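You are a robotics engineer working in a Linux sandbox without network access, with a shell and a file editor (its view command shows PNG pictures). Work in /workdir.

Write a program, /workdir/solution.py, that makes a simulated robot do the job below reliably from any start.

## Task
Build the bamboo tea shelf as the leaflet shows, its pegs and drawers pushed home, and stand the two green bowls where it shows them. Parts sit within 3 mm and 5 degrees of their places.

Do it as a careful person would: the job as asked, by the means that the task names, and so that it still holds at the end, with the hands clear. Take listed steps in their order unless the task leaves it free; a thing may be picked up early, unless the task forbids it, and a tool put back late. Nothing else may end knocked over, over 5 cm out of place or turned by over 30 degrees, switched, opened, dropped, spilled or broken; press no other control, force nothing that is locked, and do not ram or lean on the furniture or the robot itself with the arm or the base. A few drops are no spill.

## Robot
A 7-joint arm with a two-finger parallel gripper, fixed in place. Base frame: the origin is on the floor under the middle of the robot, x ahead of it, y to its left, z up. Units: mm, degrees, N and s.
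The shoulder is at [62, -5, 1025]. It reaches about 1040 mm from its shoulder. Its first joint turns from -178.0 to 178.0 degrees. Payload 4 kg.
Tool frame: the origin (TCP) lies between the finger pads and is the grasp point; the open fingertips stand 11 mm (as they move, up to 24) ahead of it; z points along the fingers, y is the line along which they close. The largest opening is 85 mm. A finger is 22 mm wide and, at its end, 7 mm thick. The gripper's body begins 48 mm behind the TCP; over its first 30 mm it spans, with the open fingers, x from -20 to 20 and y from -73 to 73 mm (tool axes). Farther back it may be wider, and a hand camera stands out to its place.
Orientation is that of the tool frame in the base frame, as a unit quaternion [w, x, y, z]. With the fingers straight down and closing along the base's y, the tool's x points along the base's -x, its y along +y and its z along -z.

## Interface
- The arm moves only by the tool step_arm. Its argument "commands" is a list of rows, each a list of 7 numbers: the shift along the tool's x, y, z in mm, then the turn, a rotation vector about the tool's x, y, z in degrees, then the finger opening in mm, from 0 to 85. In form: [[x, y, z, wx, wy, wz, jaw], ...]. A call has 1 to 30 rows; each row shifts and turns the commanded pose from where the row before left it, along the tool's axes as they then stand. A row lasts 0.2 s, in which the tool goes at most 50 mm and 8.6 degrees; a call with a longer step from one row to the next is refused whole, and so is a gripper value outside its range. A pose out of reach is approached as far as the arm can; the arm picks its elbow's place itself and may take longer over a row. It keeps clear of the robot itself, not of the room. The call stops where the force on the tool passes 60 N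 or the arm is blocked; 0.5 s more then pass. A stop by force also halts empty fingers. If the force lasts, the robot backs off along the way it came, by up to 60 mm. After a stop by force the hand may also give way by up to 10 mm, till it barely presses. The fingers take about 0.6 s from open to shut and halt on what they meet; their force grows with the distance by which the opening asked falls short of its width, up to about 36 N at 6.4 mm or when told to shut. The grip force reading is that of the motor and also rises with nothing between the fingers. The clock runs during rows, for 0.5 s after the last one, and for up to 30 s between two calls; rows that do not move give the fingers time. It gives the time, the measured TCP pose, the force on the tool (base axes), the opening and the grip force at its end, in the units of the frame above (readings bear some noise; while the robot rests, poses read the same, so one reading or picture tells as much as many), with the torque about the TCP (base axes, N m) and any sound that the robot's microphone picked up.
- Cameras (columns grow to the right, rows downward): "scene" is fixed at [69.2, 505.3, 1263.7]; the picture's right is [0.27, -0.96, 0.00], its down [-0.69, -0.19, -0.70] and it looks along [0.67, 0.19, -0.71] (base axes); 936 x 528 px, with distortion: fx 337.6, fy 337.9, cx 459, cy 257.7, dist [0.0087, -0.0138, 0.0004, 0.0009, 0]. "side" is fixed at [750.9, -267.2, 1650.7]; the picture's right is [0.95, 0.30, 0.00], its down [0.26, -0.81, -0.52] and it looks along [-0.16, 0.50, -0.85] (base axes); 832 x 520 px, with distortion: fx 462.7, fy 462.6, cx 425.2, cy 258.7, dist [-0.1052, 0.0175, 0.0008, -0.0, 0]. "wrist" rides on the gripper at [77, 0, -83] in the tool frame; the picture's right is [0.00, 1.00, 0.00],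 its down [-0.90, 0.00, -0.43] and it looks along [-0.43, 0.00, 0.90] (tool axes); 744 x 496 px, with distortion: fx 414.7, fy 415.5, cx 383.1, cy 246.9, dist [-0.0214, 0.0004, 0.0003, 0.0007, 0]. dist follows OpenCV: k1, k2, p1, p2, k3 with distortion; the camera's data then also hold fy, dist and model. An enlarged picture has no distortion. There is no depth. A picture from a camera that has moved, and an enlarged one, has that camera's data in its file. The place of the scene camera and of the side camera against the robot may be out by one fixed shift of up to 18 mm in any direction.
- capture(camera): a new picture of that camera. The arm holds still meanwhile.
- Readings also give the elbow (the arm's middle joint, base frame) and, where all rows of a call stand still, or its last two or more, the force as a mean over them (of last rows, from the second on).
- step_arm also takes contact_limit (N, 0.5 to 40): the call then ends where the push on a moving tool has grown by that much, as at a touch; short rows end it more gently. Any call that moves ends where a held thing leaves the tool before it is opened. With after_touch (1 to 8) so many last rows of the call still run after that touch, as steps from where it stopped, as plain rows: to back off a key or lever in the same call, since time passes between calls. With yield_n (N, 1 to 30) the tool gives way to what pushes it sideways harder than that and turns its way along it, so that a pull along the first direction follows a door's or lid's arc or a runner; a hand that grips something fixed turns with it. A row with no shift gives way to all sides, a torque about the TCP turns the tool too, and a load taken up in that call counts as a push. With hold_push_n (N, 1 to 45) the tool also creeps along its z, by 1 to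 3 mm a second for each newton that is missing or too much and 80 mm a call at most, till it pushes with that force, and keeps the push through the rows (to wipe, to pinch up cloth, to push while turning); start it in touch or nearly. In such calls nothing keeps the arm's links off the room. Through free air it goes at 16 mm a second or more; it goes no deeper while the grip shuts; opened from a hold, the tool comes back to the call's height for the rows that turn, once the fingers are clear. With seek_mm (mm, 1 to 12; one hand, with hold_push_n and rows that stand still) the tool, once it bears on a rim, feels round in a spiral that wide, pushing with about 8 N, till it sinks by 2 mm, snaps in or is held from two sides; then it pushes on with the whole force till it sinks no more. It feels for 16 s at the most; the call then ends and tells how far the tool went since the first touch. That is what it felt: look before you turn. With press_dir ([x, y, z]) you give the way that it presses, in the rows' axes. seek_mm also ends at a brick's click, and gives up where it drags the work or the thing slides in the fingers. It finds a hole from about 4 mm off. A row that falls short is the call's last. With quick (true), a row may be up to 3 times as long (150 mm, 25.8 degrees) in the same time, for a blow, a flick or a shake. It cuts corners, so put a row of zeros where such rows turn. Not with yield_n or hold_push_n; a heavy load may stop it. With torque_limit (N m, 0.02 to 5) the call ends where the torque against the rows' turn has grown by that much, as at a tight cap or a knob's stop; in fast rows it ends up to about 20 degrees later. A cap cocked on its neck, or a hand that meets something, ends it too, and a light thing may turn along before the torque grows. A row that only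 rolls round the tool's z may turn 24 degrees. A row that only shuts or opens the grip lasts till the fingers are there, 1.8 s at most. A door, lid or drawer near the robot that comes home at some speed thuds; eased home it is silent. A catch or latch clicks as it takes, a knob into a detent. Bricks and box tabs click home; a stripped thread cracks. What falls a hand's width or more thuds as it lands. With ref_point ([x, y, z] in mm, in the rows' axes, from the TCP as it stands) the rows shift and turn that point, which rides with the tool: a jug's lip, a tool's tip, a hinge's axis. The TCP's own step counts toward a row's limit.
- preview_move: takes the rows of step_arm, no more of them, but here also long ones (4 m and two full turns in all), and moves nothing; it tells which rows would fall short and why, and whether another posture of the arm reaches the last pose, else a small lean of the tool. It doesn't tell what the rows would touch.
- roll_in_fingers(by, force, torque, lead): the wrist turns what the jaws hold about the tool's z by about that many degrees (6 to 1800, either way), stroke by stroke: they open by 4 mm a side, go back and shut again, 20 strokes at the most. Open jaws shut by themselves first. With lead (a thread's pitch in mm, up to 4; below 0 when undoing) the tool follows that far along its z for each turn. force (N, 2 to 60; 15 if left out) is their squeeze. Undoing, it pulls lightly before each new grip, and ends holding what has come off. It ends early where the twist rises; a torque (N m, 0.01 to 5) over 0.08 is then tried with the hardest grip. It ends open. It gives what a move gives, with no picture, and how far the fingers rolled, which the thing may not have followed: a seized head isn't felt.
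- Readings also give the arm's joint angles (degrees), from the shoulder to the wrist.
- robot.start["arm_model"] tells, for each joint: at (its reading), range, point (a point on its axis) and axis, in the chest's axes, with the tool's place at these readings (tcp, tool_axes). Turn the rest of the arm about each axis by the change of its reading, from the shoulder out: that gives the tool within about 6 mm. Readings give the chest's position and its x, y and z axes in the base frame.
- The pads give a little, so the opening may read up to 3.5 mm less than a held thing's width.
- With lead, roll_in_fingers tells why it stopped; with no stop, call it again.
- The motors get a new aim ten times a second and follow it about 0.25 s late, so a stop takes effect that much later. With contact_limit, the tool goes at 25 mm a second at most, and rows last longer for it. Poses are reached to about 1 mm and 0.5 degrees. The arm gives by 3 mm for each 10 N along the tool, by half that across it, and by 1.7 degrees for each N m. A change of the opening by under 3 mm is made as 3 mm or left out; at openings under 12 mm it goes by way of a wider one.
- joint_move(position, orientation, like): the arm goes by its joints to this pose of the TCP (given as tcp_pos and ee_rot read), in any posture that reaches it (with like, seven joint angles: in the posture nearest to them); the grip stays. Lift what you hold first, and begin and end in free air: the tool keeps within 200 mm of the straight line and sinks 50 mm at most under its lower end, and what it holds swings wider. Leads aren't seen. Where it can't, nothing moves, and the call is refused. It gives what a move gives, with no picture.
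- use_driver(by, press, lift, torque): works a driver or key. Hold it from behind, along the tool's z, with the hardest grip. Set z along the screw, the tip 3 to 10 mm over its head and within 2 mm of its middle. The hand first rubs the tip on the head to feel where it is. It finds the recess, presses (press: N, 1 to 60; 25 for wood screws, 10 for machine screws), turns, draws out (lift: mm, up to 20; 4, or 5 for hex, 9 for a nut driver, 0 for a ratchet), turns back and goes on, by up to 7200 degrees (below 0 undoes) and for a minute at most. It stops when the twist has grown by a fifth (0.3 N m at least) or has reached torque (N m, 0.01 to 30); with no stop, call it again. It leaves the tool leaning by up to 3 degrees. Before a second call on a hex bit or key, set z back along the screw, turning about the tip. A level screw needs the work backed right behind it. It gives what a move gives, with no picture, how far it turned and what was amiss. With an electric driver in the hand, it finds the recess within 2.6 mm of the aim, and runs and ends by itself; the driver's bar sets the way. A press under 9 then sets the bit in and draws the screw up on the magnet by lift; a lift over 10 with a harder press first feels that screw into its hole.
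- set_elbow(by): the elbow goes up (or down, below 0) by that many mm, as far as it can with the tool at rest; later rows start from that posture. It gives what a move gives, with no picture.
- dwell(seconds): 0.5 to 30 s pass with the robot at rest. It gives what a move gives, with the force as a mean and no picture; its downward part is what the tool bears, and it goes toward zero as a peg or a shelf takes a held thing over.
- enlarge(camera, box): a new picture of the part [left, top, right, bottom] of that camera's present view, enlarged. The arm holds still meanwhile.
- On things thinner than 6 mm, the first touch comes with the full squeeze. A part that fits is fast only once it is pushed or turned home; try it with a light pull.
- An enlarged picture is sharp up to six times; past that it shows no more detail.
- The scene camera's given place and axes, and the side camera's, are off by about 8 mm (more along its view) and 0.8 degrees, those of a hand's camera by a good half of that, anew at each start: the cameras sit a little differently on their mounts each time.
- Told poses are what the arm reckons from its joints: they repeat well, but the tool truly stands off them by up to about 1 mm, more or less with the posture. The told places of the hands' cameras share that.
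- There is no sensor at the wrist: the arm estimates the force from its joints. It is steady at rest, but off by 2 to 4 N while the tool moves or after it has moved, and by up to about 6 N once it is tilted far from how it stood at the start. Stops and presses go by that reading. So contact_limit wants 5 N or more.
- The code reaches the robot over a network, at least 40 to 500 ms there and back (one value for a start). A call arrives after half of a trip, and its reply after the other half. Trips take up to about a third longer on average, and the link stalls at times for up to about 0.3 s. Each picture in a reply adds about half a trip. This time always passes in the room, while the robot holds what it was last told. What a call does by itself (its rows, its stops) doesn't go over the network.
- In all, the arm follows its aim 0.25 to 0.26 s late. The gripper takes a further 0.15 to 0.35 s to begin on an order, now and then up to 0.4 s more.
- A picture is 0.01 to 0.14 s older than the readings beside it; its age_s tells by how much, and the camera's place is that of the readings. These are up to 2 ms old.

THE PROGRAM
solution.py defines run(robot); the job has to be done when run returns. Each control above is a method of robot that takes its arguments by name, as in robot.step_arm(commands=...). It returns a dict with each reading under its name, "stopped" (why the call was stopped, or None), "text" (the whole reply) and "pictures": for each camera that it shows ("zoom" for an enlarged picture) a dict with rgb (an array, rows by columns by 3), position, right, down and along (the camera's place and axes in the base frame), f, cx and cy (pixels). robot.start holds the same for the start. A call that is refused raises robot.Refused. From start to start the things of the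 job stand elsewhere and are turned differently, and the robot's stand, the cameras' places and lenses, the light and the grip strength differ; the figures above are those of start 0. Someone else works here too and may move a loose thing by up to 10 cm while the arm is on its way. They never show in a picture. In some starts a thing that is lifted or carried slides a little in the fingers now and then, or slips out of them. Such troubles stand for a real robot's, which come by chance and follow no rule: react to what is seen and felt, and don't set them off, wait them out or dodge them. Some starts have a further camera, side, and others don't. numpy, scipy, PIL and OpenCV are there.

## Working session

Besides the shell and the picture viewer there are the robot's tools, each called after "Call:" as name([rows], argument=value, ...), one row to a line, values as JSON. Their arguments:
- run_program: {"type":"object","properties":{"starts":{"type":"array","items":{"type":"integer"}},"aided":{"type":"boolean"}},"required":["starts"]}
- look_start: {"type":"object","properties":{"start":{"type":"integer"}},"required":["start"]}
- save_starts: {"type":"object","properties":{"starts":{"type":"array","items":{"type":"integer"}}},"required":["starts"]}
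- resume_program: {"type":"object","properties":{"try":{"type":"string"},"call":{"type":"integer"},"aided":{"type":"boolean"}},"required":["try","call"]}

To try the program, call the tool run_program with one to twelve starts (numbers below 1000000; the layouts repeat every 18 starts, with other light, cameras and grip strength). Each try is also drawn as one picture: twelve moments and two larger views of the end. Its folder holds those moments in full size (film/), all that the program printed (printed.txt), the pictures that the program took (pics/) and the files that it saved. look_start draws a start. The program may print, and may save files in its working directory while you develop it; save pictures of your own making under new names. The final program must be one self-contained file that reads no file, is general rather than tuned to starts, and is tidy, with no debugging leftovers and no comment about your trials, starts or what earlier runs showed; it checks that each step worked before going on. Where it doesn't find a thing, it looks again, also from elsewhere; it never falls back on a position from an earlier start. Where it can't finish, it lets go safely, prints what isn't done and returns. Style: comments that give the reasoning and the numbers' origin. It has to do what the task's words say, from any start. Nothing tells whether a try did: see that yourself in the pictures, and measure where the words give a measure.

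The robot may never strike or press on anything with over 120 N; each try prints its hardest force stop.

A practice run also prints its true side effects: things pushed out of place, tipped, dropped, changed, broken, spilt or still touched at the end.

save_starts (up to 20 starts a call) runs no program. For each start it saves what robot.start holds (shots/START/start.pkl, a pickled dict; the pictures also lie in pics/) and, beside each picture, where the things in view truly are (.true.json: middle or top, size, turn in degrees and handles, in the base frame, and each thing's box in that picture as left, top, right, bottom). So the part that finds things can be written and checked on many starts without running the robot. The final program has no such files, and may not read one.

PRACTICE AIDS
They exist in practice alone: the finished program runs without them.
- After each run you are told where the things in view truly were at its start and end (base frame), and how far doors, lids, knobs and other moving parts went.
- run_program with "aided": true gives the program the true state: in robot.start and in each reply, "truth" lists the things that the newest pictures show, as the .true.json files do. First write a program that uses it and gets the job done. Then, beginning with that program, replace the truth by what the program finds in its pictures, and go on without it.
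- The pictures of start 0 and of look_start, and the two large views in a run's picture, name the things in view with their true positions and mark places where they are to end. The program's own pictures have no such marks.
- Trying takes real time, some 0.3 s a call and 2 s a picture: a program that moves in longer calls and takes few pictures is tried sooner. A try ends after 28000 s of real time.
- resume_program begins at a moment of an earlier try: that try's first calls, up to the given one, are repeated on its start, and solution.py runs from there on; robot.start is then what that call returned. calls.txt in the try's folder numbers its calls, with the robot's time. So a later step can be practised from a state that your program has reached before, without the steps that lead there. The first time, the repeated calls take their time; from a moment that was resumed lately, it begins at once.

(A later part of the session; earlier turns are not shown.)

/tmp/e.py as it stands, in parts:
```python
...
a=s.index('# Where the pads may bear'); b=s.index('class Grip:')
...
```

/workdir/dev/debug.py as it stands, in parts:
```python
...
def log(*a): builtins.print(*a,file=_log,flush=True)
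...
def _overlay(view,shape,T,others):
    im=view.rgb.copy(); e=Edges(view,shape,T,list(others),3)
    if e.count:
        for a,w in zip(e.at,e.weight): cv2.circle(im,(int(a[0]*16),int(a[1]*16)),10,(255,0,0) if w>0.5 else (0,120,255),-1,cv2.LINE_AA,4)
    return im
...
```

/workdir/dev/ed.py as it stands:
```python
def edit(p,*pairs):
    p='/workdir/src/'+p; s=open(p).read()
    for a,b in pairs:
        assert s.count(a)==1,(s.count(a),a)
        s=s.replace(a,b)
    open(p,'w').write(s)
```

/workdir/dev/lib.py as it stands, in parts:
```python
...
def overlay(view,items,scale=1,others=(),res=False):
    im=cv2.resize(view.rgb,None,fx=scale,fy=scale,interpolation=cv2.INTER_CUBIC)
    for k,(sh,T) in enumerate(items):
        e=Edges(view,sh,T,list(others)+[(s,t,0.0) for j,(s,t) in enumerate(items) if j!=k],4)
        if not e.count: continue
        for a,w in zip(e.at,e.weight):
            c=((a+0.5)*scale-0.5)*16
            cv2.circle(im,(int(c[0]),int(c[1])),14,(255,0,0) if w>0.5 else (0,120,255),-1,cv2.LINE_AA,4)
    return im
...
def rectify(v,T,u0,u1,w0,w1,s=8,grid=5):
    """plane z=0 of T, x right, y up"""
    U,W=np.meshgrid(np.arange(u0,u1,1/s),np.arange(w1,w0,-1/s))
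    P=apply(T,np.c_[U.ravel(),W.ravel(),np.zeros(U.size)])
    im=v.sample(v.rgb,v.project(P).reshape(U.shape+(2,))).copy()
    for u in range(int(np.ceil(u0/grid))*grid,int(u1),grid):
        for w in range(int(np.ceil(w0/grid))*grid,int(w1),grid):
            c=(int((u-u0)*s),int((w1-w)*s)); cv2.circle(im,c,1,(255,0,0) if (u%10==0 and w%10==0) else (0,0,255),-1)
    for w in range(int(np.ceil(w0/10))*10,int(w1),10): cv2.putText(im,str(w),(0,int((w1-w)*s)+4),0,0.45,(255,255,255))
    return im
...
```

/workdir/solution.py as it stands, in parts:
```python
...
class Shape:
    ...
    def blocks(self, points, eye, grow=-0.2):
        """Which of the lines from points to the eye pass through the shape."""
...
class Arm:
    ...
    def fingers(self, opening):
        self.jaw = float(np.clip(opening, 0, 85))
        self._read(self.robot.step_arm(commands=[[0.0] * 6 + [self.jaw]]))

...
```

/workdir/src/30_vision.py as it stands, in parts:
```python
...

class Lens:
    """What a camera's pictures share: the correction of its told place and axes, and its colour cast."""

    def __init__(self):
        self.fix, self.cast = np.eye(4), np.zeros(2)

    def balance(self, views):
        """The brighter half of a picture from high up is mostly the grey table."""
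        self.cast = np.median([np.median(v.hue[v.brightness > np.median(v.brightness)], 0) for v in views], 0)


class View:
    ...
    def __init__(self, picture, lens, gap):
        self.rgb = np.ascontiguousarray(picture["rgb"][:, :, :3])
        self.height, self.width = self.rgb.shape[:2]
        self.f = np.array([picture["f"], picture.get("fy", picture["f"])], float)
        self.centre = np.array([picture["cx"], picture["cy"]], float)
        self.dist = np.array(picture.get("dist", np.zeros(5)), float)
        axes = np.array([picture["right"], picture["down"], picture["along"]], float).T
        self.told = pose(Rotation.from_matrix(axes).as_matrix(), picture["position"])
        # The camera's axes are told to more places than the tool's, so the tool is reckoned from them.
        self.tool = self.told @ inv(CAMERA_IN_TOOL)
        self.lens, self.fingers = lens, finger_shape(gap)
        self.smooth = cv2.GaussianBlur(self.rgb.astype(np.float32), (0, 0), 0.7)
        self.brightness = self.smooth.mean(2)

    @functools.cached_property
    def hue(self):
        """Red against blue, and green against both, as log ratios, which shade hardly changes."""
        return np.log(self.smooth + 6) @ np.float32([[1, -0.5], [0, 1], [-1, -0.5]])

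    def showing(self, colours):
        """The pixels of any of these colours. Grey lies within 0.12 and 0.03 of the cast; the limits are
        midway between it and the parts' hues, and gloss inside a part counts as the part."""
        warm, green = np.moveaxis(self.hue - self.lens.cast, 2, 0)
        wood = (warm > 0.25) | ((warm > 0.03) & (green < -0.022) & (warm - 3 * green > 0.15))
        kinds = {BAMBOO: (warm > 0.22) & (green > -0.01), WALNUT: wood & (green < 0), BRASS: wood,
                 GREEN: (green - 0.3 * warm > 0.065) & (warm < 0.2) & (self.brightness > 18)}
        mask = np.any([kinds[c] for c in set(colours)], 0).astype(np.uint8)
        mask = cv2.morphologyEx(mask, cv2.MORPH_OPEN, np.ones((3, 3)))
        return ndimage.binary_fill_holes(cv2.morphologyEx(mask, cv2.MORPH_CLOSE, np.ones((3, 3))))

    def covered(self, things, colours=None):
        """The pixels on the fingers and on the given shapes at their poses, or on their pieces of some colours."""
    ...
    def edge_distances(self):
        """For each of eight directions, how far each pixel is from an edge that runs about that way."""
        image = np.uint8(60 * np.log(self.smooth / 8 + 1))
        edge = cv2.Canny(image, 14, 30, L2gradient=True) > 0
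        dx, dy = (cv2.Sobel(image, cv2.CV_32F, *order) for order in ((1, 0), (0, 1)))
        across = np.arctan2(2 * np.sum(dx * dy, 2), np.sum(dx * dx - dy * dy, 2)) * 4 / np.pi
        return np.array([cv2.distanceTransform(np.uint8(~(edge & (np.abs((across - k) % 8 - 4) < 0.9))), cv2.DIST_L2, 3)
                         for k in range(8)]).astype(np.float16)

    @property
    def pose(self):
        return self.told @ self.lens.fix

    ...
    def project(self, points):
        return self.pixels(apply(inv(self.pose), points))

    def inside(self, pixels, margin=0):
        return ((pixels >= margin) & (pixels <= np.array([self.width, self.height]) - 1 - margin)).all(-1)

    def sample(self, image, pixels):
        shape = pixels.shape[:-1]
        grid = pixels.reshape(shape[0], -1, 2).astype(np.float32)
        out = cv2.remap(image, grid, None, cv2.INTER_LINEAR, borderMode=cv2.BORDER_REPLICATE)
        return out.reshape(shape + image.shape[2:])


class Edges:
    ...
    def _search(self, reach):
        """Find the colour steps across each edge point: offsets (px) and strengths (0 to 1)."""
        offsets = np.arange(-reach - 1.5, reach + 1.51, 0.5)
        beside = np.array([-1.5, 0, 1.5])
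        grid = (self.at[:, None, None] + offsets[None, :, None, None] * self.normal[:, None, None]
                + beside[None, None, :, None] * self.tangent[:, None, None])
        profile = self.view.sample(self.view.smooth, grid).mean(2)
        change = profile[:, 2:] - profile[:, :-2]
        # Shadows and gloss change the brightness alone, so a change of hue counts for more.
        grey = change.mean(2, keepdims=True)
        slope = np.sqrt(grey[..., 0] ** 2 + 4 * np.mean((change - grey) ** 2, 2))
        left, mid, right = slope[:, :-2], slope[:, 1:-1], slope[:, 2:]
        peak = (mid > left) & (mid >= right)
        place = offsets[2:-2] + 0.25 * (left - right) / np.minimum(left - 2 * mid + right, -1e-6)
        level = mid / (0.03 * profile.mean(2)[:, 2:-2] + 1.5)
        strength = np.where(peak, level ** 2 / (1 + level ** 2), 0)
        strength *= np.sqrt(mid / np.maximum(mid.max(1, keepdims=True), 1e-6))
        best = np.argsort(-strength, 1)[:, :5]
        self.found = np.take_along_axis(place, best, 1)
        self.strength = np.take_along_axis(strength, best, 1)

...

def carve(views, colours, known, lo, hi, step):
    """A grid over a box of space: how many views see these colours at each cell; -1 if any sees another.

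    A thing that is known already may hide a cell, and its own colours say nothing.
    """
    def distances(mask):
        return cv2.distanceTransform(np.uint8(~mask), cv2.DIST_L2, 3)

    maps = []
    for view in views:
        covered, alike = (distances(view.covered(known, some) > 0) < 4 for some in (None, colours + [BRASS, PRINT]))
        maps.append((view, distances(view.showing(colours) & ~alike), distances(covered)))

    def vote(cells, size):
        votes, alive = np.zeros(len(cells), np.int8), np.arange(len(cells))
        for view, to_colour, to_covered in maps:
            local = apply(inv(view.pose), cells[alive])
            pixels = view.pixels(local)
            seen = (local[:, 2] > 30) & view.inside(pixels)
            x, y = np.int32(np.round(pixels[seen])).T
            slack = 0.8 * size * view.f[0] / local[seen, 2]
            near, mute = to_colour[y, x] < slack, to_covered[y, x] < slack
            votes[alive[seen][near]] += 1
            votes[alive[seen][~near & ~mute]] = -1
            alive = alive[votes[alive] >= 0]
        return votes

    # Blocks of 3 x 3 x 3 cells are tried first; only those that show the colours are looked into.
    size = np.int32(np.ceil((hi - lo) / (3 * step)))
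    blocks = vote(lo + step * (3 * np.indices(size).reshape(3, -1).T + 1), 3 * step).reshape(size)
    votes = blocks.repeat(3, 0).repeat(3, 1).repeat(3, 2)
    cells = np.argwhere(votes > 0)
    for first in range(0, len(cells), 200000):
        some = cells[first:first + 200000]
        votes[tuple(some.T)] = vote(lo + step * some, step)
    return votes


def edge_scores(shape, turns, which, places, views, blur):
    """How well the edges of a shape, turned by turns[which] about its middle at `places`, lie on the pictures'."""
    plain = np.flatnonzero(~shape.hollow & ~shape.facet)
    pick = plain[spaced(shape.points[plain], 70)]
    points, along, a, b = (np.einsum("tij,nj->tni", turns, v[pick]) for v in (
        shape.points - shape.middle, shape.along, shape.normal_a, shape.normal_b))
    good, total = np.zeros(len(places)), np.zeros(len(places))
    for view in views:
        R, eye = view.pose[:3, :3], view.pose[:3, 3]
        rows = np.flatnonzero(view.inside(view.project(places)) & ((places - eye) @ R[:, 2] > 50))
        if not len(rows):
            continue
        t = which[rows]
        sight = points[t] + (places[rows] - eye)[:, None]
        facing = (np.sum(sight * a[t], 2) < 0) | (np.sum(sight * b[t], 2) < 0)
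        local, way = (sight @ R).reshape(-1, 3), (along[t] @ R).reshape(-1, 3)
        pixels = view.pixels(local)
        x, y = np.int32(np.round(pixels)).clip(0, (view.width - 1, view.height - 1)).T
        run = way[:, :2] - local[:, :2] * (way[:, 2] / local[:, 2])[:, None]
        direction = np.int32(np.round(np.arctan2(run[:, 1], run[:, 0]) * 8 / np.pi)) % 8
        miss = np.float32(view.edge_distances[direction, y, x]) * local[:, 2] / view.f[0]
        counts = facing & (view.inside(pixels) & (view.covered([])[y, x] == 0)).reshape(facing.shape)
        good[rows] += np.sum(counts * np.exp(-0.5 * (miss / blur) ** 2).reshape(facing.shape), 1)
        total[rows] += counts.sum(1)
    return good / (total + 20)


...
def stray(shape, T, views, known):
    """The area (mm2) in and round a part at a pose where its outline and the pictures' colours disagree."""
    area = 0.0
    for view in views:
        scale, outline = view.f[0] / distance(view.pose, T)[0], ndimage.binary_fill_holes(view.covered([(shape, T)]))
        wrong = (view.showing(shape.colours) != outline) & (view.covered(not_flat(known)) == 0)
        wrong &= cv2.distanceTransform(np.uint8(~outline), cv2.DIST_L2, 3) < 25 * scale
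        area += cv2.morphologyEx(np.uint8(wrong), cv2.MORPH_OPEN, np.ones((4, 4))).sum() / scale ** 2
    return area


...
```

Call:
run_program(starts=[35,36,37,39,41,42,43,44,45,47,48,49])

```text
start 35: the program did not end by itself; ended at 136 s after 79 calls; force stops 0; side effects: none; picture: runs/037_start35/film.png
truly, at the start (base frame, mm): shelf plinth middle [456.0, 409.0, 745.0], turned -38.0 degrees; short upright middle [225.0, 607.0, 770.0], turned -45.0 degrees; short upright middle [258.0, 574.0, 770.0], turned -45.0 degrees; short upright middle [290.0, 542.0, 770.0], turned -45.0 degrees; tall upright middle [160.0, 672.0, 793.0], turned -45.0 degrees; tall upright middle [192.0, 639.0, 793.0], turned -45.0 degrees; long shelf board middle [588.0, 230.0, 751.0], turned 45.0 degrees; short shelf board middle [618.0, 136.0, 751.0], turned 45.0 degrees; locking peg middle [125.0, 557.0, 746.0], turned 104.0 degrees; small tea drawer middle [738.0, 38.0, 757.0], turned 62.0 degrees; locking peg middle [155.0, 475.0, 746.0], turned 48.0 degrees; small tea drawer middle [815.0, 259.0, 756.0], turned -147.0 degrees; celadon tea bowl middle [265.0, 731.0, 754.0], turned -9.0 degrees; celadon tea bowl middle [380.0, 719.0, 746.0], turned 149.0 degrees; first shelf parts board middle [218.0, 600.0, 739.0], turned -45.0 degrees
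truly, at the end (base frame, mm): shelf plinth middle [456.0, 409.0, 745.0], turned -38.0 degrees; short upright middle [225.0, 607.0, 770.0], turned -45.0 degrees; short upright middle [258.0, 574.0, 770.0], turned -45.0 degrees; short upright middle [290.0, 542.0, 770.0], turned -45.0 degrees; tall upright middle [160.0, 672.0, 793.0], turned -45.0 degrees; tall upright middle [192.0, 639.0, 793.0], turned -45.0 degrees; long shelf board middle [588.0, 230.0, 751.0], turned 45.0 degrees; short shelf board middle [618.0, 136.0, 751.0], turned 45.0 degrees; locking peg middle [125.0, 557.0, 746.0], turned 104.0 degrees; small tea drawer middle [738.0, 38.0, 757.0], turned 62.0 degrees; locking peg middle [155.0, 475.0, 746.0], turned 48.0 degrees; small tea drawer middle [815.0, 259.0, 756.0], turned -147.0 degrees; celadon tea bowl middle [265.0, 731.0, 754.0], turned -9.0 degrees; celadon tea bowl middle [380.0, 719.0, 746.0], turned 149.0 degrees; first shelf parts board middle [218.0, 600.0, 739.0], turned -45.0 degrees; shelf leaflet middle [683.0, 540.0, 863.0], turned -39.0 degrees

start 36: the program ran to its end; ended at 1467 s after 668 calls; force stops 0; side effects: none; picture: runs/037_start36/film.png
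truly, at the start (base frame, mm): shelf plinth middle [503.0, 373.0, 745.0], turned -25.0 degrees; short upright middle [260.0, 571.0, 770.0], turned -45.0 degrees; short upright middle [293.0, 539.0, 770.0], turned -45.0 degrees; short upright middle [325.0, 506.0, 770.0], turned -45.0 degrees; tall upright middle [195.0, 636.0, 793.0], turned -45.0 degrees; tall upright middle [228.0, 604.0, 793.0], turned -45.0 degrees; long shelf board middle [612.0, 186.0, 751.0], turned 47.0 degrees; short shelf board middle [646.0, 93.0, 751.0], turned 47.0 degrees; locking peg middle [172.0, 483.0, 746.0], turned -119.0 degrees; small tea drawer middle [727.0, -20.0, 759.0], turned -15.0 degrees; locking peg middle [239.0, 473.0, 746.0], turned -88.0 degrees; small tea drawer middle [881.0, 173.0, 754.0], turned 137.0 degrees; celadon tea bowl middle [272.0, 726.0, 754.0], turned -55.0 degrees; celadon tea bowl middle [415.0, 599.0, 754.0], turned 121.0 degrees; first shelf parts board middle [253.0, 564.0, 739.0], turned -45.0 degrees
truly, at the end (base frame, mm): shelf plinth middle [503.0, 374.0, 745.0], turned -25.0 degrees; short upright middle [612.0, 334.0, 772.0], turned -25.0 degrees; short upright middle [404.0, 432.0, 772.0], turned -25.0 degrees; short upright middle [508.0, 383.0, 772.0], turned -25.0 degrees; tall upright middle [427.0, 422.0, 849.0], turned -25.0 degrees; tall upright middle [535.0, 371.0, 849.0], turned 155.0 degrees; long shelf board middle [508.0, 383.0, 799.0], turned -25.0 degrees; short shelf board middle [481.0, 397.0, 879.0], turned -25.0 degrees; locking peg middle [429.0, 421.0, 892.0], turned -25.0 degrees; small tea drawer middle [452.0, 399.0, 771.0], turned -25.0 degrees; locking peg middle [533.0, 373.0, 892.0], turned 155.0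 degrees; small tea drawer middle [556.0, 351.0, 771.0], turned -25.0 degrees; celadon tea bowl middle [481.0, 396.0, 900.0], turned -177.0 degrees; celadon tea bowl middle [587.0, 347.0, 820.0], turned -110.0 degrees; shelf leaflet middle [755.0, 519.0, 863.0], turned -32.0 degrees
The tea shelf is built and the bowls stand on it.

start 37: the program did not end by itself; ended at 95 s after 67 calls; force stops 0; side effects: none; picture: runs/037_start37/film.png
truly, at the start (base frame, mm): shelf plinth middle [520.0, -42.0, 745.0], turned -91.0 degrees; short upright middle [488.0, 270.0, 770.0], turned -90.0 degrees; short upright middle [488.0, 224.0, 770.0], turned -90.0 degrees; short upright middle [488.0, 178.0, 770.0], turned -90.0 degrees; tall upright middle [488.0, 362.0, 793.0], turned -90.0 degrees; tall upright middle [488.0, 316.0, 793.0], turned -90.0 degrees; long shelf board middle [448.0, -254.0, 751.0], turned 4.0 degrees; short shelf board middle [409.0, -345.0, 751.0], turned 4.0 degrees; locking peg middle [350.0, 288.0, 746.0], turned 122.0 degrees; small tea drawer middle [390.0, -481.0, 759.0], turned 92.0 degrees; locking peg middle [352.0, 124.0, 743.0], turned 71.0 degrees; small tea drawer middle [596.0, -454.0, 759.0], turned 101.0 degrees; celadon tea bowl middle [639.0, 299.0, 750.0], turned -14.0 degrees; celadon tea bowl middle [683.0, 143.0, 746.0], turned 22.0 degrees; first shelf parts board middle [478.0, 270.0, 739.0], turned -90.0 degrees; shelf leaflet middle [805.0, -125.0, 863.0], turned -87.0 degrees
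truly, at the end (base frame, mm): shelf plinth middle [520.0, -42.0, 745.0], turned -91.0 degrees; short upright middle [488.0, 270.0, 770.0], turned -90.0 degrees; short upright middle [488.0, 224.0, 770.0], turned -90.0 degrees; short upright middle [488.0, 178.0, 770.0], turned -90.0 degrees; tall upright middle [488.0, 362.0, 793.0], turned -90.0 degrees; tall upright middle [488.0, 316.0, 793.0], turned -90.0 degrees; long shelf board middle [448.0, -254.0, 751.0], turned 4.0 degrees; short shelf board middle [409.0, -345.0, 751.0], turned 4.0 degrees; locking peg middle [350.0, 288.0, 746.0], turned 122.0 degrees; small tea drawer middle [390.0, -481.0, 759.0], turned 92.0 degrees; locking peg middle [352.0, 124.0, 743.0], turned 71.0 degrees; small tea drawer middle [596.0, -454.0, 759.0], turned 101.0 degrees; celadon tea bowl middle [639.0, 299.0, 750.0], turned -14.0 degrees; celadon tea bowl middle [683.0, 143.0, 746.0], turned 22.0 degrees; shelf leaflet middle [805.0, -125.0, 863.0], turned -87.0 degrees; first shelf parts board middle [478.0, 270.0, 739.0], turned -90.0 degrees

start 39: the program ran to its end; ended at 1448 s after 702 calls; force stops 0; side effects: none; picture: runs/037_start39/film.png
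truly, at the start (base frame, mm): shelf plinth middle [534.0, 334.0, 745.0], turned -44.0 degrees; short upright middle [296.0, 536.0, 770.0], turned -45.0 degrees; short upright middle [328.0, 503.0, 770.0], turned -45.0 degrees; short upright middle [361.0, 471.0, 770.0], turned -45.0 degrees; tall upright middle [231.0, 601.0, 793.0], turned -45.0 degrees; tall upright middle [263.0, 568.0, 793.0], turned -45.0 degrees; long shelf board middle [658.0, 159.0, 751.0], turned 45.0 degrees; short shelf board middle [689.0, 65.0, 751.0], turned 45.0 degrees; locking peg middle [209.0, 455.0, 746.0], turned 25.0 degrees; small tea drawer middle [728.0, -95.0, 759.0], turned 79.0 degrees; locking peg middle [290.0, 360.0, 746.0], turned -118.0 degrees; small tea drawer middle [846.0, 204.0, 755.0], turned 134.0 degrees; celadon tea bowl middle [458.0, 716.0, 746.0], turned 164.0 degrees; celadon tea bowl middle [439.0, 507.0, 754.0], turned -67.0 degrees
truly, at the end (base frame, mm): shelf plinth middle [534.0, 334.0, 745.0], turned -44.0 degrees; short upright middle [624.0, 262.0, 772.0], turned 137.0 degrees; short upright middle [458.0, 421.0, 772.0], turned -44.0 degrees; short upright middle [541.0, 341.0, 772.0], turned -43.0 degrees; tall upright middle [563.0, 320.0, 849.0], turned -43.0 degrees; tall upright middle [476.0, 403.0, 849.0], turned -44.0 degrees; long shelf board middle [541.0, 341.0, 799.0], turned -44.0 degrees; short shelf board middle [519.0, 362.0, 879.0], turned -44.0 degrees; locking peg middle [479.0, 402.0, 892.0], turned -44.0 degrees; small tea drawer middle [494.0, 375.0, 771.0], turned -44.0 degrees; locking peg middle [561.0, 323.0, 892.0], turned 137.0 degrees; small tea drawer middle [577.0, 296.0, 771.0], turned -44.0 degrees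; celadon tea bowl middle [520.0, 361.0, 900.0], turned 113.0 degrees; celadon tea bowl middle [605.0, 280.0, 820.0], turned 114.0 degrees; shelf leaflet middle [671.0, 535.0, 863.0], turned -48.0 degrees
Trouble: the fingers did not close on the drawer.
The tea shelf is built and the bowls stand on it.

start 41: the program ran to its end; ended at 1293 s after 670 calls; force stops 0; side effects: none; picture: runs/037_start41/film.png
truly, at the start (base frame, mm): shelf plinth middle [463.0, -236.0, 745.0], turned -88.0 degrees; short upright middle [438.0, 70.0, 770.0], turned -90.0 degrees; short upright middle [438.0, 24.0, 770.0], turned -90.0 degrees; short upright middle [438.0, -22.0, 770.0], turned -90.0 degrees; tall upright middle [438.0, 162.0, 793.0], turned -90.0 degrees; tall upright middle [438.0, 116.0, 793.0], turned -90.0 degrees; long shelf board middle [435.0, -454.0, 751.0], turned -2.0 degrees; short shelf board middle [387.0, -540.0, 751.0], turned -2.0 degrees; locking peg middle [315.0, 141.0, 746.0], turned 91.0 degrees; small tea drawer middle [393.0, -681.0, 759.0], turned 163.0 degrees; locking peg middle [292.0, 9.0, 746.0], turned 100.0 degrees; small tea drawer middle [714.0, -613.0, 751.0], turned 68.0 degrees; celadon tea bowl middle [516.0, 144.0, 754.0], turned 21.0 degrees; celadon tea bowl middle [565.0, -86.0, 746.0], turned -62.0 degrees; first shelf parts board middle [428.0, 70.0, 739.0], turned -90.0 degrees
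truly, at the end (base frame, mm): shelf plinth middle [463.0, -235.0, 745.0], turned -88.0 degrees; short upright middle [478.0, -350.0, 772.0], turned -88.0 degrees; short upright middle [474.0, -235.0, 772.0], turned -88.0 degrees; short upright middle [469.0, -120.0, 772.0], turned -88.0 degrees; tall upright middle [476.0, -265.0, 849.0], turned -88.0 degrees; tall upright middle [471.0, -145.0, 849.0], turned -88.0 degrees; long shelf board middle [474.0, -235.0, 799.0], turned -88.0 degrees; short shelf board middle [473.0, -205.0, 879.0], turned -88.0 degrees; locking peg middle [471.0, -148.0, 892.0], turned -88.0 degrees; small tea drawer middle [463.0, -177.0, 771.0], turned -88.0 degrees; locking peg middle [476.0, -261.0, 892.0], turned 92.0 degrees; small tea drawer middle [467.0, -292.0, 771.0], turned -88.0 degrees; celadon tea bowl middle [478.0, -322.0, 820.0], turned -169.0 degrees; celadon tea bowl middle [473.0, -204.0, 900.0], turned 180.0 degrees; shelf leaflet middle [772.0, -248.0, 863.0], turned -74.0 degrees
The tea shelf is built and the bowls stand on it.

start 42: the program ran to its end; ended at 1534 s after 659 calls; force stops 0; side effects: none; picture: runs/037_start42/film.png
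truly, at the start (base frame, mm): shelf plinth middle [532.0, 415.0, 745.0], turned -40.0 degrees; short upright middle [296.0, 607.0, 770.0], turned -45.0 degrees; short upright middle [328.0, 574.0, 770.0], turned -45.0 degrees; short upright middle [361.0, 542.0, 770.0], turned -45.0 degrees; tall upright middle [231.0, 672.0, 793.0], turned -45.0 degrees; tall upright middle [263.0, 639.0, 793.0], turned -45.0 degrees; long shelf board middle [636.0, 208.0, 751.0], turned 48.0 degrees; short shelf board middle [671.0, 115.0, 751.0], turned 48.0 degrees; locking peg middle [175.0, 526.0, 746.0], turned 158.0 degrees; small tea drawer middle [725.0, -10.0, 759.0], turned -10.0 degrees; locking peg middle [378.0, 434.0, 738.0], turned 105.0 degrees; small tea drawer middle [851.0, 262.0, 756.0], turned -100.0 degrees; celadon tea bowl middle [307.0, 737.0, 754.0], turned -77.0 degrees; celadon tea bowl middle [439.0, 695.0, 746.0], turned 123.0 degrees; first shelf parts board middle [289.0, 600.0, 739.0], turned -45.0 degrees
truly, at the end (base frame, mm): shelf plinth middle [532.0, 414.0, 745.0], turned -40.0 degrees; short upright middle [539.0, 422.0, 772.0], turned 140.0 degrees; short upright middle [627.0, 348.0, 772.0], turned 141.0 degrees; short upright middle [451.0, 496.0, 772.0], turned 140.0 degrees; tall upright middle [470.0, 481.0, 849.0], turned 140.0 degrees; tall upright middle [562.0, 403.0, 849.0], turned -40.0 degrees; long shelf board middle [539.0, 422.0, 799.0], turned -40.0 degrees; short shelf board middle [516.0, 442.0, 879.0], turned -40.0 degrees; locking peg middle [472.0, 479.0, 892.0], turned -40.0 degrees; small tea drawer middle [489.0, 453.0, 771.0], turned -40.0 degrees; locking peg middle [560.0, 406.0, 892.0], turned 140.0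 degrees; small tea drawer middle [577.0, 379.0, 771.0], turned -40.0 degrees; celadon tea bowl middle [607.0, 366.0, 820.0], turned -19.0 degrees; celadon tea bowl middle [516.0, 442.0, 900.0], turned 20.0 degrees
The tea shelf is built and the bowls stand on it.

start 43: the program did not end by itself; ended at 121 s after 66 calls; force stops 0; side effects: none; picture: runs/037_start43/film.png
truly, at the start (base frame, mm): shelf plinth middle [510.0, -244.0, 745.0], turned -90.0 degrees; short upright middle [488.0, 70.0, 770.0], turned -90.0 degrees; short upright middle [488.0, 24.0, 770.0], turned -90.0 degrees; short upright middle [488.0, -22.0, 770.0], turned -90.0 degrees; tall upright middle [488.0, 162.0, 793.0], turned -90.0 degrees; tall upright middle [488.0, 116.0, 793.0], turned -90.0 degrees; long shelf board middle [437.0, -464.0, 751.0], turned 5.0 degrees; short shelf board middle [400.0, -555.0, 751.0], turned 5.0 degrees; locking peg middle [345.0, 121.0, 746.0], turned -104.0 degrees; small tea drawer middle [343.0, -680.0, 759.0], turned 1.0 degrees; locking peg middle [367.0, -106.0, 738.0], turned -169.0 degrees; small tea drawer middle [614.0, -632.0, 757.0], turned 78.0 degrees; celadon tea bowl middle [621.0, 91.0, 754.0], turned -96.0 degrees; celadon tea bowl middle [654.0, -18.0, 746.0], turned 32.0 degrees
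truly, at the end (base frame, mm): shelf plinth middle [510.0, -244.0, 745.0], turned -90.0 degrees; short upright middle [488.0, 70.0, 770.0], turned -90.0 degrees; short upright middle [488.0, 24.0, 770.0], turned -90.0 degrees; short upright middle [488.0, -22.0, 770.0], turned -90.0 degrees; tall upright middle [488.0, 162.0, 793.0], turned -90.0 degrees; tall upright middle [488.0, 116.0, 793.0], turned -90.0 degrees; long shelf board middle [437.0, -464.0, 751.0], turned 5.0 degrees; short shelf board middle [400.0, -555.0, 751.0], turned 5.0 degrees; locking peg middle [345.0, 121.0, 746.0], turned -104.0 degrees; small tea drawer middle [343.0, -680.0, 759.0], turned 1.0 degrees; locking peg middle [367.0, -106.0, 738.0], turned -169.0 degrees; small tea drawer middle [614.0, -632.0, 757.0], turned 78.0 degrees; celadon tea bowl middle [621.0, 91.0, 754.0], turned -96.0 degrees; celadon tea bowl middle [654.0, -18.0, 746.0], turned 32.0 degrees; first shelf parts board middle [478.0, 70.0, 739.0], turned -90.0 degrees; shelf leaflet middle [825.0, -290.0, 863.0], turned -88.0 degrees

start 44: the program ran to its end; ended at 1650 s after 783 calls; force stops 0; side effects: none; picture: runs/037_start44/film.png
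truly, at the start (base frame, mm): shelf plinth middle [516.0, 343.0, 745.0], turned -42.0 degrees; short upright middle [296.0, 536.0, 770.0], turned -45.0 degrees; short upright middle [328.0, 503.0, 770.0], turned -45.0 degrees; short upright middle [361.0, 471.0, 770.0], turned -45.0 degrees; tall upright middle [231.0, 601.0, 793.0], turned -45.0 degrees; tall upright middle [263.0, 568.0, 793.0], turned -45.0 degrees; long shelf board middle [679.0, 128.0, 751.0], turned 53.0 degrees; short shelf board middle [722.0, 39.0, 751.0], turned 53.0 degrees; locking peg middle [211.0, 477.0, 746.0], turned 138.0 degrees; small tea drawer middle [764.0, -51.0, 759.0], turned 61.0 degrees; locking peg middle [383.0, 321.0, 738.0], turned -73.0 degrees; small tea drawer middle [897.0, 103.0, 759.0], turned 26.0 degrees; celadon tea bowl middle [440.0, 739.0, 746.0], turned 58.0 degrees; celadon tea bowl middle [473.0, 667.0, 746.0], turned 125.0 degrees; first shelf parts board middle [289.0, 529.0, 739.0], turned -45.0 degrees
truly, at the end (base frame, mm): shelf plinth middle [516.0, 343.0, 745.0], turned -42.0 degrees; short upright middle [438.0, 429.0, 772.0], turned 137.0 degrees; short upright middle [523.0, 351.0, 772.0], turned -43.0 degrees; short upright middle [608.0, 274.0, 772.0], turned 138.0 degrees; tall upright middle [457.0, 412.0, 849.0], turned -42.0 degrees; tall upright middle [545.0, 332.0, 849.0], turned -43.0 degrees; long shelf board middle [523.0, 351.0, 799.0], turned -42.0 degrees; short shelf board middle [501.0, 372.0, 879.0], turned -42.0 degrees; locking peg middle [459.0, 410.0, 892.0], turned -42.0 degrees; small tea drawer middle [475.0, 384.0, 771.0], turned -42.0 degrees; locking peg middle [543.0, 334.0, 892.0], turned 137.0 degrees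; small tea drawer middle [559.0, 307.0, 771.0], turned -42.0 degrees; celadon tea bowl middle [501.0, 372.0, 900.0], turned -46.0 degrees; celadon tea bowl middle [588.0, 292.0, 820.0], turned -178.0 degrees; shelf leaflet middle [743.0, 533.0, 863.0], turned -55.0 degrees
Trouble: the part left the fingers.
The short upright has slipped out of the fingers.
Trouble: the part left the fingers.
The long board has slipped out of the fingers.
The tea shelf is built and the bowls stand on it.

start 45: the program ran to its end; ended at 1310 s after 659 calls; force stops 0; side effects: none; picture: runs/037_start45/film.png
truly, at the start (base frame, mm): shelf plinth middle [518.0, -85.0, 745.0], turned -90.0 degrees; short upright middle [481.0, 220.0, 770.0], turned -87.0 degrees; short upright middle [484.0, 174.0, 770.0], turned -87.0 degrees; short upright middle [487.0, 128.0, 770.0], turned -87.0 degrees; tall upright middle [476.0, 312.0, 793.0], turned -87.0 degrees; tall upright middle [479.0, 266.0, 793.0], turned -87.0 degrees; long shelf board middle [455.0, -318.0, 751.0], turned -9.0 degrees; short shelf board middle [396.0, -398.0, 751.0], turned -9.0 degrees; locking peg middle [422.0, 230.0, 746.0], turned 84.0 degrees; small tea drawer middle [353.0, -525.0, 759.0], turned 59.0 degrees; locking peg middle [316.0, 143.0, 739.0], turned -82.0 degrees; small tea drawer middle [688.0, -403.0, 751.0], turned -41.0 degrees; celadon tea bowl middle [691.0, 269.0, 746.0], turned -32.0 degrees; celadon tea bowl middle [592.0, 209.0, 754.0], turned 19.0 degrees; first shelf parts board middle [471.0, 220.0, 739.0], turned -87.0 degrees
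truly, at the end (base frame, mm): shelf plinth middle [518.0, -85.0, 745.0], turned -90.0 degrees; short upright middle [528.0, -200.0, 772.0], turned 90.0 degrees; short upright middle [528.0, 31.0, 772.0], turned -90.0 degrees; short upright middle [528.0, -84.0, 772.0], turned 90.0 degrees; tall upright middle [529.0, 6.0, 849.0], turned -90.0 degrees; tall upright middle [528.0, -114.0, 849.0], turned -90.0 degrees; long shelf board middle [529.0, -84.0, 799.0], turned -90.0 degrees; short shelf board middle [529.0, -54.0, 879.0], turned -90.0 degrees; locking peg middle [529.0, 3.0, 892.0], turned -90.0 degrees; small tea drawer middle [520.0, -26.0, 771.0], turned -90.0 degrees; locking peg middle [529.0, -111.0, 892.0], turned 90.0 degrees; small tea drawer middle [519.0, -142.0, 771.0], turned -90.0 degrees; celadon tea bowl middle [528.0, -54.0, 900.0], turned 158.0 degrees; celadon tea bowl middle [529.0, -172.0, 820.0], turned -180.0 degrees; shelf leaflet middle [775.0, -51.0, 863.0], turned -87.0 degrees
The tea shelf is built and the bowls stand on it.

start 47: the program ran to its end; ended at 1623 s after 712 calls; force stops 0; side effects: none; picture: runs/037_start47/film.png
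truly, at the start (base frame, mm): shelf plinth middle [519.0, -74.0, 745.0], turned -87.0 degrees; short upright middle [488.0, 220.0, 770.0], turned -90.0 degrees; short upright middle [488.0, 174.0, 770.0], turned -90.0 degrees; short upright middle [488.0, 128.0, 770.0], turned -90.0 degrees; tall upright middle [488.0, 312.0, 793.0], turned -90.0 degrees; tall upright middle [488.0, 266.0, 793.0], turned -90.0 degrees; long shelf board middle [435.0, -304.0, 751.0], turned 7.0 degrees; short shelf board middle [401.0, -397.0, 751.0], turned 7.0 degrees; locking peg middle [333.0, 241.0, 746.0], turned 124.0 degrees; small tea drawer middle [441.0, -543.0, 758.0], turned -19.0 degrees; locking peg middle [380.0, 115.0, 746.0], turned 65.0 degrees; small tea drawer middle [678.0, -478.0, 751.0], turned 88.0 degrees; celadon tea bowl middle [705.0, 282.0, 746.0], turned 15.0 degrees; celadon tea bowl middle [568.0, 221.0, 754.0], turned -18.0 degrees; second shelf parts board middle [446.0, -395.0, 738.0], turned -83.0 degrees; shelf leaflet middle [788.0, -15.0, 863.0], turned -82.0 degrees
truly, at the end (base frame, mm): shelf plinth middle [519.0, -74.0, 745.0], turned -86.0 degrees; short upright middle [529.0, -73.0, 772.0], turned -86.0 degrees; short upright middle [522.0, 41.0, 772.0], turned -87.0 degrees; short upright middle [536.0, -188.0, 772.0], turned 94.0 degrees; tall upright middle [524.0, 17.0, 849.0], turned -87.0 degrees; tall upright middle [531.0, -103.0, 849.0], turned -86.0 degrees; long shelf board middle [529.0, -74.0, 799.0], turned -86.0 degrees; short shelf board middle [528.0, -44.0, 879.0], turned 93.0 degrees; locking peg middle [524.0, 14.0, 892.0], turned -87.0 degrees; small tea drawer middle [517.0, -17.0, 771.0], turned -86.0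 degrees; locking peg middle [531.0, -100.0, 892.0], turned 93.0 degrees; small tea drawer middle [524.0, -132.0, 771.0], turned -86.0 degrees; celadon tea bowl middle [527.0, -44.0, 900.0], turned -48.0 degrees; celadon tea bowl middle [535.0, -161.0, 820.0], turned -178.0 degrees; shelf leaflet middle [788.0, -15.0, 863.0], turned -82.0 degrees
Trouble: the fingers did not close on the drawer.
The tea shelf is built and the bowls stand on it.

start 48: the program did not end by itself; ended at 96 s after 66 calls; force stops 0; side effects: none; picture: runs/037_start48/film.png
truly, at the start (base frame, mm): shelf plinth middle [471.0, -197.0, 745.0], turned -77.0 degrees; short upright middle [446.0, 120.0, 770.0], turned -88.0 degrees; short upright middle [448.0, 74.0, 770.0], turned -88.0 degrees; short upright middle [450.0, 28.0, 770.0], turned -88.0 degrees; tall upright middle [443.0, 212.0, 793.0], turned -88.0 degrees; tall upright middle [445.0, 166.0, 793.0], turned -88.0 degrees; long shelf board middle [428.0, -403.0, 751.0], turned 0.0 degrees; short shelf board middle [383.0, -491.0, 751.0], turned 0.0 degrees; locking peg middle [325.0, 152.0, 746.0], turned -51.0 degrees; small tea drawer middle [377.0, -651.0, 755.0], turned 3.0 degrees; locking peg middle [349.0, -82.0, 738.0], turned 140.0 degrees; small tea drawer middle [712.0, -523.0, 751.0], turned 97.0 degrees; celadon tea bowl middle [540.0, 217.0, 754.0], turned -170.0 degrees; celadon tea bowl middle [571.0, 38.0, 754.0], turned -88.0 degrees; second shelf parts board middle [428.0, -495.0, 738.0], turned -90.0 degrees
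truly, at the end (base frame, mm): shelf plinth middle [471.0, -197.0, 745.0], turned -77.0 degrees; short upright middle [446.0, 120.0, 770.0], turned -88.0 degrees; short upright middle [448.0, 74.0, 770.0], turned -88.0 degrees; short upright middle [450.0, 28.0, 770.0], turned -88.0 degrees; tall upright middle [443.0, 212.0, 793.0], turned -88.0 degrees; tall upright middle [445.0, 166.0, 793.0], turned -88.0 degrees; long shelf board middle [428.0, -403.0, 751.0], turned 0.0 degrees; short shelf board middle [383.0, -491.0, 751.0], turned 0.0 degrees; locking peg middle [325.0, 152.0, 746.0], turned -51.0 degrees; small tea drawer middle [377.0, -651.0, 755.0], turned 3.0 degrees; locking peg middle [349.0, -82.0, 738.0], turned 140.0 degrees; small tea drawer middle [712.0, -523.0, 751.0], turned 97.0 degrees; celadon tea bowl middle [540.0, 217.0, 754.0], turned -170.0 degrees; celadon tea bowl middle [571.0, 38.0, 754.0], turned -88.0 degrees; shelf leaflet middle [752.0, -217.0, 863.0], turned -89.0 degrees; first shelf parts board middle [436.0, 120.0, 739.0], turned -88.0 degrees

start 49: the program ran to its end; ended at 1490 s after 718 calls; force stops 0; side effects: none; picture: runs/037_start49/film.png
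truly, at the start (base frame, mm): shelf plinth middle [462.0, -223.0, 745.0], turned -76.0 degrees; short upright middle [438.0, 70.0, 770.0], turned -90.0 degrees; short upright middle [438.0, 24.0, 770.0], turned -90.0 degrees; short upright middle [438.0, -22.0, 770.0], turned -90.0 degrees; tall upright middle [438.0, 162.0, 793.0], turned -90.0 degrees; tall upright middle [438.0, 116.0, 793.0], turned -90.0 degrees; long shelf board middle [384.0, -457.0, 751.0], turned 6.0 degrees; short shelf board middle [348.0, -549.0, 751.0], turned 6.0 degrees; locking peg middle [291.0, 123.0, 746.0], turned -132.0 degrees; small tea drawer middle [338.0, -691.0, 759.0], turned 43.0 degrees; locking peg middle [293.0, -119.0, 738.0], turned 109.0 degrees; small tea drawer middle [559.0, -663.0, 758.0], turned 53.0 degrees; celadon tea bowl middle [702.0, 88.0, 746.0], turned 142.0 degrees; celadon tea bowl middle [583.0, 32.0, 751.0], turned 101.0 degrees; second shelf parts board middle [393.0, -548.0, 738.0], turned -84.0 degrees
truly, at the end (base frame, mm): shelf plinth middle [463.0, -223.0, 745.0], turned -76.0 degrees; short upright middle [500.0, -332.0, 772.0], turned -76.0 degrees; short upright middle [473.0, -220.0, 772.0], turned 104.0 degrees; short upright middle [445.0, -109.0, 772.0], turned 104.0 degrees; tall upright middle [452.0, -133.0, 849.0], turned 104.0 degrees; tall upright middle [480.0, -249.0, 849.0], turned -76.0 degrees; long shelf board middle [473.0, -220.0, 799.0], turned -76.0 degrees; short shelf board middle [466.0, -191.0, 879.0], turned 104.0 degrees; locking peg middle [480.0, -246.0, 892.0], turned 104.0 degrees; small tea drawer middle [451.0, -167.0, 771.0], turned -76.0 degrees; locking peg middle [453.0, -136.0, 892.0],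 turned -76.0 degrees; small tea drawer middle [479.0, -278.0, 771.0], turned -76.0 degrees; celadon tea bowl middle [494.0, -305.0, 820.0], turned 157.0 degrees; celadon tea bowl middle [466.0, -190.0, 900.0], turned 28.0 degrees; shelf leaflet middle [730.0, -267.0, 863.0], turned -97.0 degrees
Trouble: the part left the fingers.
The drawer has slipped out of the fingers.
The tea shelf is built and the bowls stand on it.
```

```bash
cd /workdir; for s in 35 37 43 48; do echo "== $s"; ls -la runs/037_start$s | head -12; cat runs/037_start$s/printed.txt | tail -20; tail -4 runs/037_start$s/calls.txt | cut -c1-200; ls runs/037_start$s/pics | wc -l; done; free -m; cat /sys/fs/cgroup/memory.max /sys/fs/cgroup/memory.peak /sys/fs/cgroup/memory.events 2>/dev/null; nproc; grep -h "^survey" runs/03[04]_*/log.txt | cut -c1-60
```

```text
== 35
total 1388
drwxr-xr-x   4 agent agent    4096 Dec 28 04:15 .
drwxr-xr-x 102 agent agent    4096 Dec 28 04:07 ..
-rw-r--r--   1 agent agent    1577 Jan  1  1970 calls.txt
drwxr-xr-x   2 agent agent    4096 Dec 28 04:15 film
-rw-r--r--   1 agent agent 1272724 Jan  1  1970 film.png
drwxr-xr-x   2 agent agent    4096 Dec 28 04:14 pics
-rw-r--r--   1 agent agent       0 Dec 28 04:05 printed.txt
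-rw-r--r--   1 agent agent  124072 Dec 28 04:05 solution.py
76 132.6 s capture
77 133.4 s preview_move
78 135.9 s step_arm
79 136.3 s capture
58
== 37
total 1340
drwxr-xr-x   4 agent agent    4096 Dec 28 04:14 .
drwxr-xr-x 102 agent agent    4096 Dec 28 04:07 ..
-rw-r--r--   1 agent agent    1328 Jan  1  1970 calls.txt
drwxr-xr-x   2 agent agent    4096 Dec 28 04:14 film
-rw-r--r--   1 agent agent 1223267 Jan  1  1970 film.png
drwxr-xr-x   2 agent agent    4096 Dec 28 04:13 pics
-rw-r--r--   1 agent agent       0 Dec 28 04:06 printed.txt
-rw-r--r--   1 agent agent  124072 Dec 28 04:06 solution.py
64 88.2 s capture
65 88.8 s preview_move
66 94.2 s step_arm
67 95.1 s capture
50
== 43
total 1384
drwxr-xr-x   4 agent agent    4096 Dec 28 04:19 .
drwxr-xr-x 102 agent agent    4096 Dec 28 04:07 ..
-rw-r--r--   1 agent agent    1315 Jan  1  1970 calls.txt
drwxr-xr-x   2 agent agent    4096 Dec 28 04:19 film
-rw-r--r--   1 agent agent 1268036 Jan  1  1970 film.png
drwxr-xr-x   2 agent agent    4096 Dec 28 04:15 pics
-rw-r--r--   1 agent agent       0 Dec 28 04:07 printed.txt
-rw-r--r--   1 agent agent  124072 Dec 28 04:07 solution.py
63 114.1 s capture
64 115.1 s preview_move
65 121.0 s step_arm
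66 121.4 s capture
50
== 48
total 1388
drwxr-xr-x   4 agent agent    4096 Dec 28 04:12 .
drwxr-xr-x 102 agent agent    4096 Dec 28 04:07 ..
-rw-r--r--   1 agent agent    1305 Jan  1  1970 calls.txt
drwxr-xr-x   2 agent agent    4096 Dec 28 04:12 film
-rw-r--r--   1 agent agent 1270088 Jan  1  1970 film.png
drwxr-xr-x   2 agent agent    4096 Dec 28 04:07 pics
-rw-r--r--   1 agent agent       0 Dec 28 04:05 printed.txt
-rw-r--r--   1 agent agent  124072 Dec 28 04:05 solution.py
63 89.9 s capture
64 90.4 s preview_move
65 95.8 s step_arm
66 96.2 s capture
50
               total        used        free      shared  buff/cache   available
Mem:            3984         387        3293          13         561        3596
Swap:              0           0           0
2
survey 66 MB 627 155 [ 4.64  1.    4.9  -0.14 -0.33 -0.21] [
survey 66 MB 632 164 [  2.36  -6.6  -10.    -0.38   0.44  -0
survey 129 MB 845 214 [-2.29 -5.21 -4.98 -0.23 -0.31  0.13] 
survey 66 MB 614 164 [-0.78  2.31 -5.78  0.14 -0.31 -0.34] [
survey 66 MB 629 155 [ 0.15 -1.46  3.54 -0.26  0.08 -0.11] [
survey 67 MB 611 159 [-2.03  0.55 -6.19 -0.26 -0.09 -0.14] [
survey 66 MB 627 120 [-1.68  2.03 -0.4   0.02  0.27 -0.1 ] [
survey 67 MB 629 141 [  1.29  -4.64 -10.22   0.1    0.42  -0
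survey 67 MB 633 134 [ 2.84 -1.41  4.47 -0.26 -0.46 -0.25] [
survey 66 MB 567 138 [-0.1   0.58  5.4  -0.05  0.56  0.25] [
survey 66 MB 618 135 [ 1.01 -2.97  7.87 -0.03  0.61 -0.3 ] [
survey 81 MB 668 159 [ 0.59 -1.26  9.22  0.22 -0.36 -0.18] [
survey 66 MB 606 140 [ 5.33 -3.94  6.74  0.09  0.11  0.24] [
survey 78 MB 668 163 [-0.62  1.38  1.26  0.3  -0.08 -0.22] [
```

```bash
cd /workdir; python3 - <<'E'
exec(open('/workdir/dev/ed.py').read())
edit('30_vision.py',
('''        self.cast = np.median([np.median(v.hue[v.brightness > np.median(v.brightness)], 0) for v in views], 0)
''','''        tones = (view.tones() for view in views)
        self.cast = np.median([np.median(hue[light > np.median(light)], 0) for light, hue in tones], 0)
'''),
('''        self.rgb = np.ascontiguousarray(picture["rgb"][:, :, :3])
        self.height, self.width = self.rgb.shape[:2]
''','''        # Dozens of pictures are kept at a time, so what is kept of each is in whole numbers: here 256ths of a level.
        self.smooth = cv2.GaussianBlur(256 * np.uint16(picture["rgb"][:, :, :3]), (0, 0), 0.7)
        self.height, self.width = self.smooth.shape[:2]
'''),
('''        self.smooth = cv2.GaussianBlur(self.rgb.astype(np.float32), (0, 0), 0.7)
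        self.brightness = self.smooth.mean(2)

    @functools.cached_property
    def hue(self):
        """Red against blue, and green against both, as log ratios, which shade hardly changes."""
        return np.log(self.smooth + 6) @ np.float32([[1, -0.5], [0, 1], [-1, -0.5]])
''','''
    def tones(self):
        """Brightness and hue: red against blue, and green against both, as log ratios, which shade hardly changes."""
        rgb = np.float32(self.smooth) / 256
        return rgb @ np.float32([1, 1, 1]) / 3, np.log(rgb + 6) @ np.float32([[1, -0.5], [0, 1], [-1, -0.5]])
'''),
('''        warm, green = np.moveaxis(self.hue - self.lens.cast, 2, 0)
''','''        light, hue = self.tones()
        warm, green = (hue[..., i] - float(self.lens.cast[i]) for i in (0, 1))
'''),
('(self.brightness > 18)','(light > 18)'),
('''        """For each of eight directions, how far each pixel is from an edge that runs about that way."""
        image = np.uint8(60 * np.log(self.smooth / 8 + 1))
''','''        """For each of eight directions, how many quarter pixels each pixel is from an edge that runs about that way."""
        image = np.uint8(60 * np.log(np.float32(self.smooth) / 2048 + 1))
'''),
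('''        return np.array([cv2.distanceTransform(np.uint8(~(edge & (np.abs((across - k) % 8 - 4) < 0.9))), cv2.DIST_L2, 3)
                         for k in range(8)]).astype(np.float16)
''','''        return np.array([cv2.convertScaleAbs(distances(edge & (np.abs((across - k) % 8 - 4) < 0.9)), alpha=4)
                         for k in range(8)])
'''),
('''class Lens:''','''def distances(mask):
    """How far each pixel is from the nearest one that is set."""
    return cv2.distanceTransform(np.uint8(~mask), cv2.DIST_L2, 3).clip(0, 1000)


class Lens:'''),
('''    def sample(self, image, pixels):
        shape = pixels.shape[:-1]
        grid = pixels.reshape(shape[0], -1, 2).astype(np.float32)
        out = cv2.remap(image, grid, None, cv2.INTER_LINEAR, borderMode=cv2.BORDER_REPLICATE)
        return out.reshape(shape + image.shape[2:])
''','''    def sample(self, pixels):
        grid = np.float32(pixels.reshape(len(pixels), -1, 2))
        rgb = cv2.remap(self.smooth, grid, None, cv2.INTER_LINEAR, borderMode=cv2.BORDER_REPLICATE)
        return np.float32(rgb).reshape(*pixels.shape[:-1], 3) / 256
'''),
('self.view.sample(self.view.smooth, grid)','self.view.sample(grid)'),
('''    def distances(mask):
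        return cv2.distanceTransform(np.uint8(~mask), cv2.DIST_L2, 3)

    maps = []
''','''    maps = []
'''),
('''        maps.append((view, distances(view.showing(colours) & ~alike), distances(covered)))
''','''        maps.append((view, *(np.float16(distances(mask)) for mask in (view.showing(colours) & ~alike, covered))))
'''),
('''    blocks = vote(lo + step * (3 * np.indices(size).reshape(3, -1).T + 1), 3 * step).reshape(size)
    votes = blocks.repeat(3, 0).repeat(3, 1).repeat(3, 2)
    cells = np.argwhere(votes > 0)
    for first in range(0, len(cells), 200000):
        some = cells[first:first + 200000]
        votes[tuple(some.T)] = vote(lo + step * some, step)
    return votes
''','''    blocks = np.concatenate([vote(lo + step * (3 * some + 1), 3 * step)
                             for some in batches(np.indices(size, np.int16).reshape(3, -1).T, 50000)]).reshape(size)
    votes = blocks.repeat(3, 0).repeat(3, 1).repeat(3, 2)
    for some in batches(np.argwhere(blocks > 0), 2000):
        cells = (3 * some[:, None] + np.indices((3, 3, 3)).reshape(3, -1).T).reshape(-1, 3)
        votes[tuple(cells.T)] = vote(lo + step * cells, step)
    return votes
'''),
('''def carve(views''','''def batches(rows, size):
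    """The rows in runs of that size, to work on without taking much memory."""
    return [rows[first:first + size] for first in range(0, len(rows), size)]


def carve(views'''),
('''        R, eye = view.pose[:3, :3], view.pose[:3, 3]
        rows = np.flatnonzero(view.inside(view.project(places)) & ((places - eye) @ R[:, 2] > 50))
        if not len(rows):
            continue
        t = which[rows]
        sight = points[t] + (places[rows] - eye)[:, None]
        facing = (np.sum(sight * a[t], 2) < 0) | (np.sum(sight * b[t], 2) < 0)
        local, way = (sight @ R).reshape(-1, 3), (along[t] @ R).reshape(-1, 3)
        pixels = view.pixels(local)
        x, y = np.int32(np.round(pixels)).clip(0, (view.width - 1, view.height - 1)).T
        run = way[:, :2] - local[:, :2] * (way[:, 2] / local[:, 2])[:, None]
        direction = np.int32(np.round(np.arctan2(run[:, 1], run[:, 0]) * 8 / np.pi)) % 8
        miss = np.float32(view.edge_distances[direction, y, x]) * local[:, 2] / view.f[0]
        counts = facing & (view.inside(pixels) & (view.covered([])[y, x] == 0)).reshape(facing.shape)
        good[rows] += np.sum(counts * np.exp(-0.5 * (miss / blur) ** 2).reshape(facing.shape), 1)
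        total[rows] += counts.sum(1)
''','''        R, eye, fingers = view.pose[:3, :3], view.pose[:3, 3], view.covered([])
        for rows in batches(np.flatnonzero(view.inside(view.project(places)) & ((places - eye) @ R[:, 2] > 50)), 1000):
            t = which[rows]
            sight = points[t] + (places[rows] - eye)[:, None]
            facing = (np.sum(sight * a[t], 2) < 0) | (np.sum(sight * b[t], 2) < 0)
            local, way = (sight @ R).reshape(-1, 3), (along[t] @ R).reshape(-1, 3)
            pixels = view.pixels(local)
            x, y = np.int32(np.round(pixels)).clip(0, (view.width - 1, view.height - 1)).T
            run = way[:, :2] - local[:, :2] * (way[:, 2] / local[:, 2])[:, None]
            direction = np.int32(np.round(np.arctan2(run[:, 1], run[:, 0]) * 8 / np.pi)) % 8
            miss = view.edge_distances[direction, y, x] / 4 * local[:, 2] / view.f[0]
            counts = facing & (view.inside(pixels) & (fingers[y, x] == 0)).reshape(facing.shape)
            good[rows] += np.sum(counts * np.exp(-0.5 * (miss / blur) ** 2).reshape(facing.shape), 1)
            total[rows] += counts.sum(1)
'''),
('wrong &= cv2.distanceTransform(np.uint8(~outline), cv2.DIST_L2, 3) < 25 * scale','wrong &= distances(outline) < 25 * scale'))
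E
sed -i 's/im=view.rgb.copy()/im=np.uint8(view.smooth>>8)/' dev/debug.py; sed -i 's/cv2.resize(view.rgb,/cv2.resize(np.uint8(view.smooth>>8),/; s/v.sample(v.rgb,v.project(P).reshape(U.shape+(2,))).copy()/np.uint8(v.sample(v.project(P).reshape(U.shape+(2,))))/' dev/lib.py
dev/build.sh; OMP_NUM_THREADS=1 python3 dev/t_mem.py 037_start36 /workdir/solution.py > /tmp/m_new.txt 2>&1; paste /tmp/m_old.txt /tmp/m_new.txt | column -t -s$'\t'
```

```text
built
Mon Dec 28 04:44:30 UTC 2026bash: column: command not found
```

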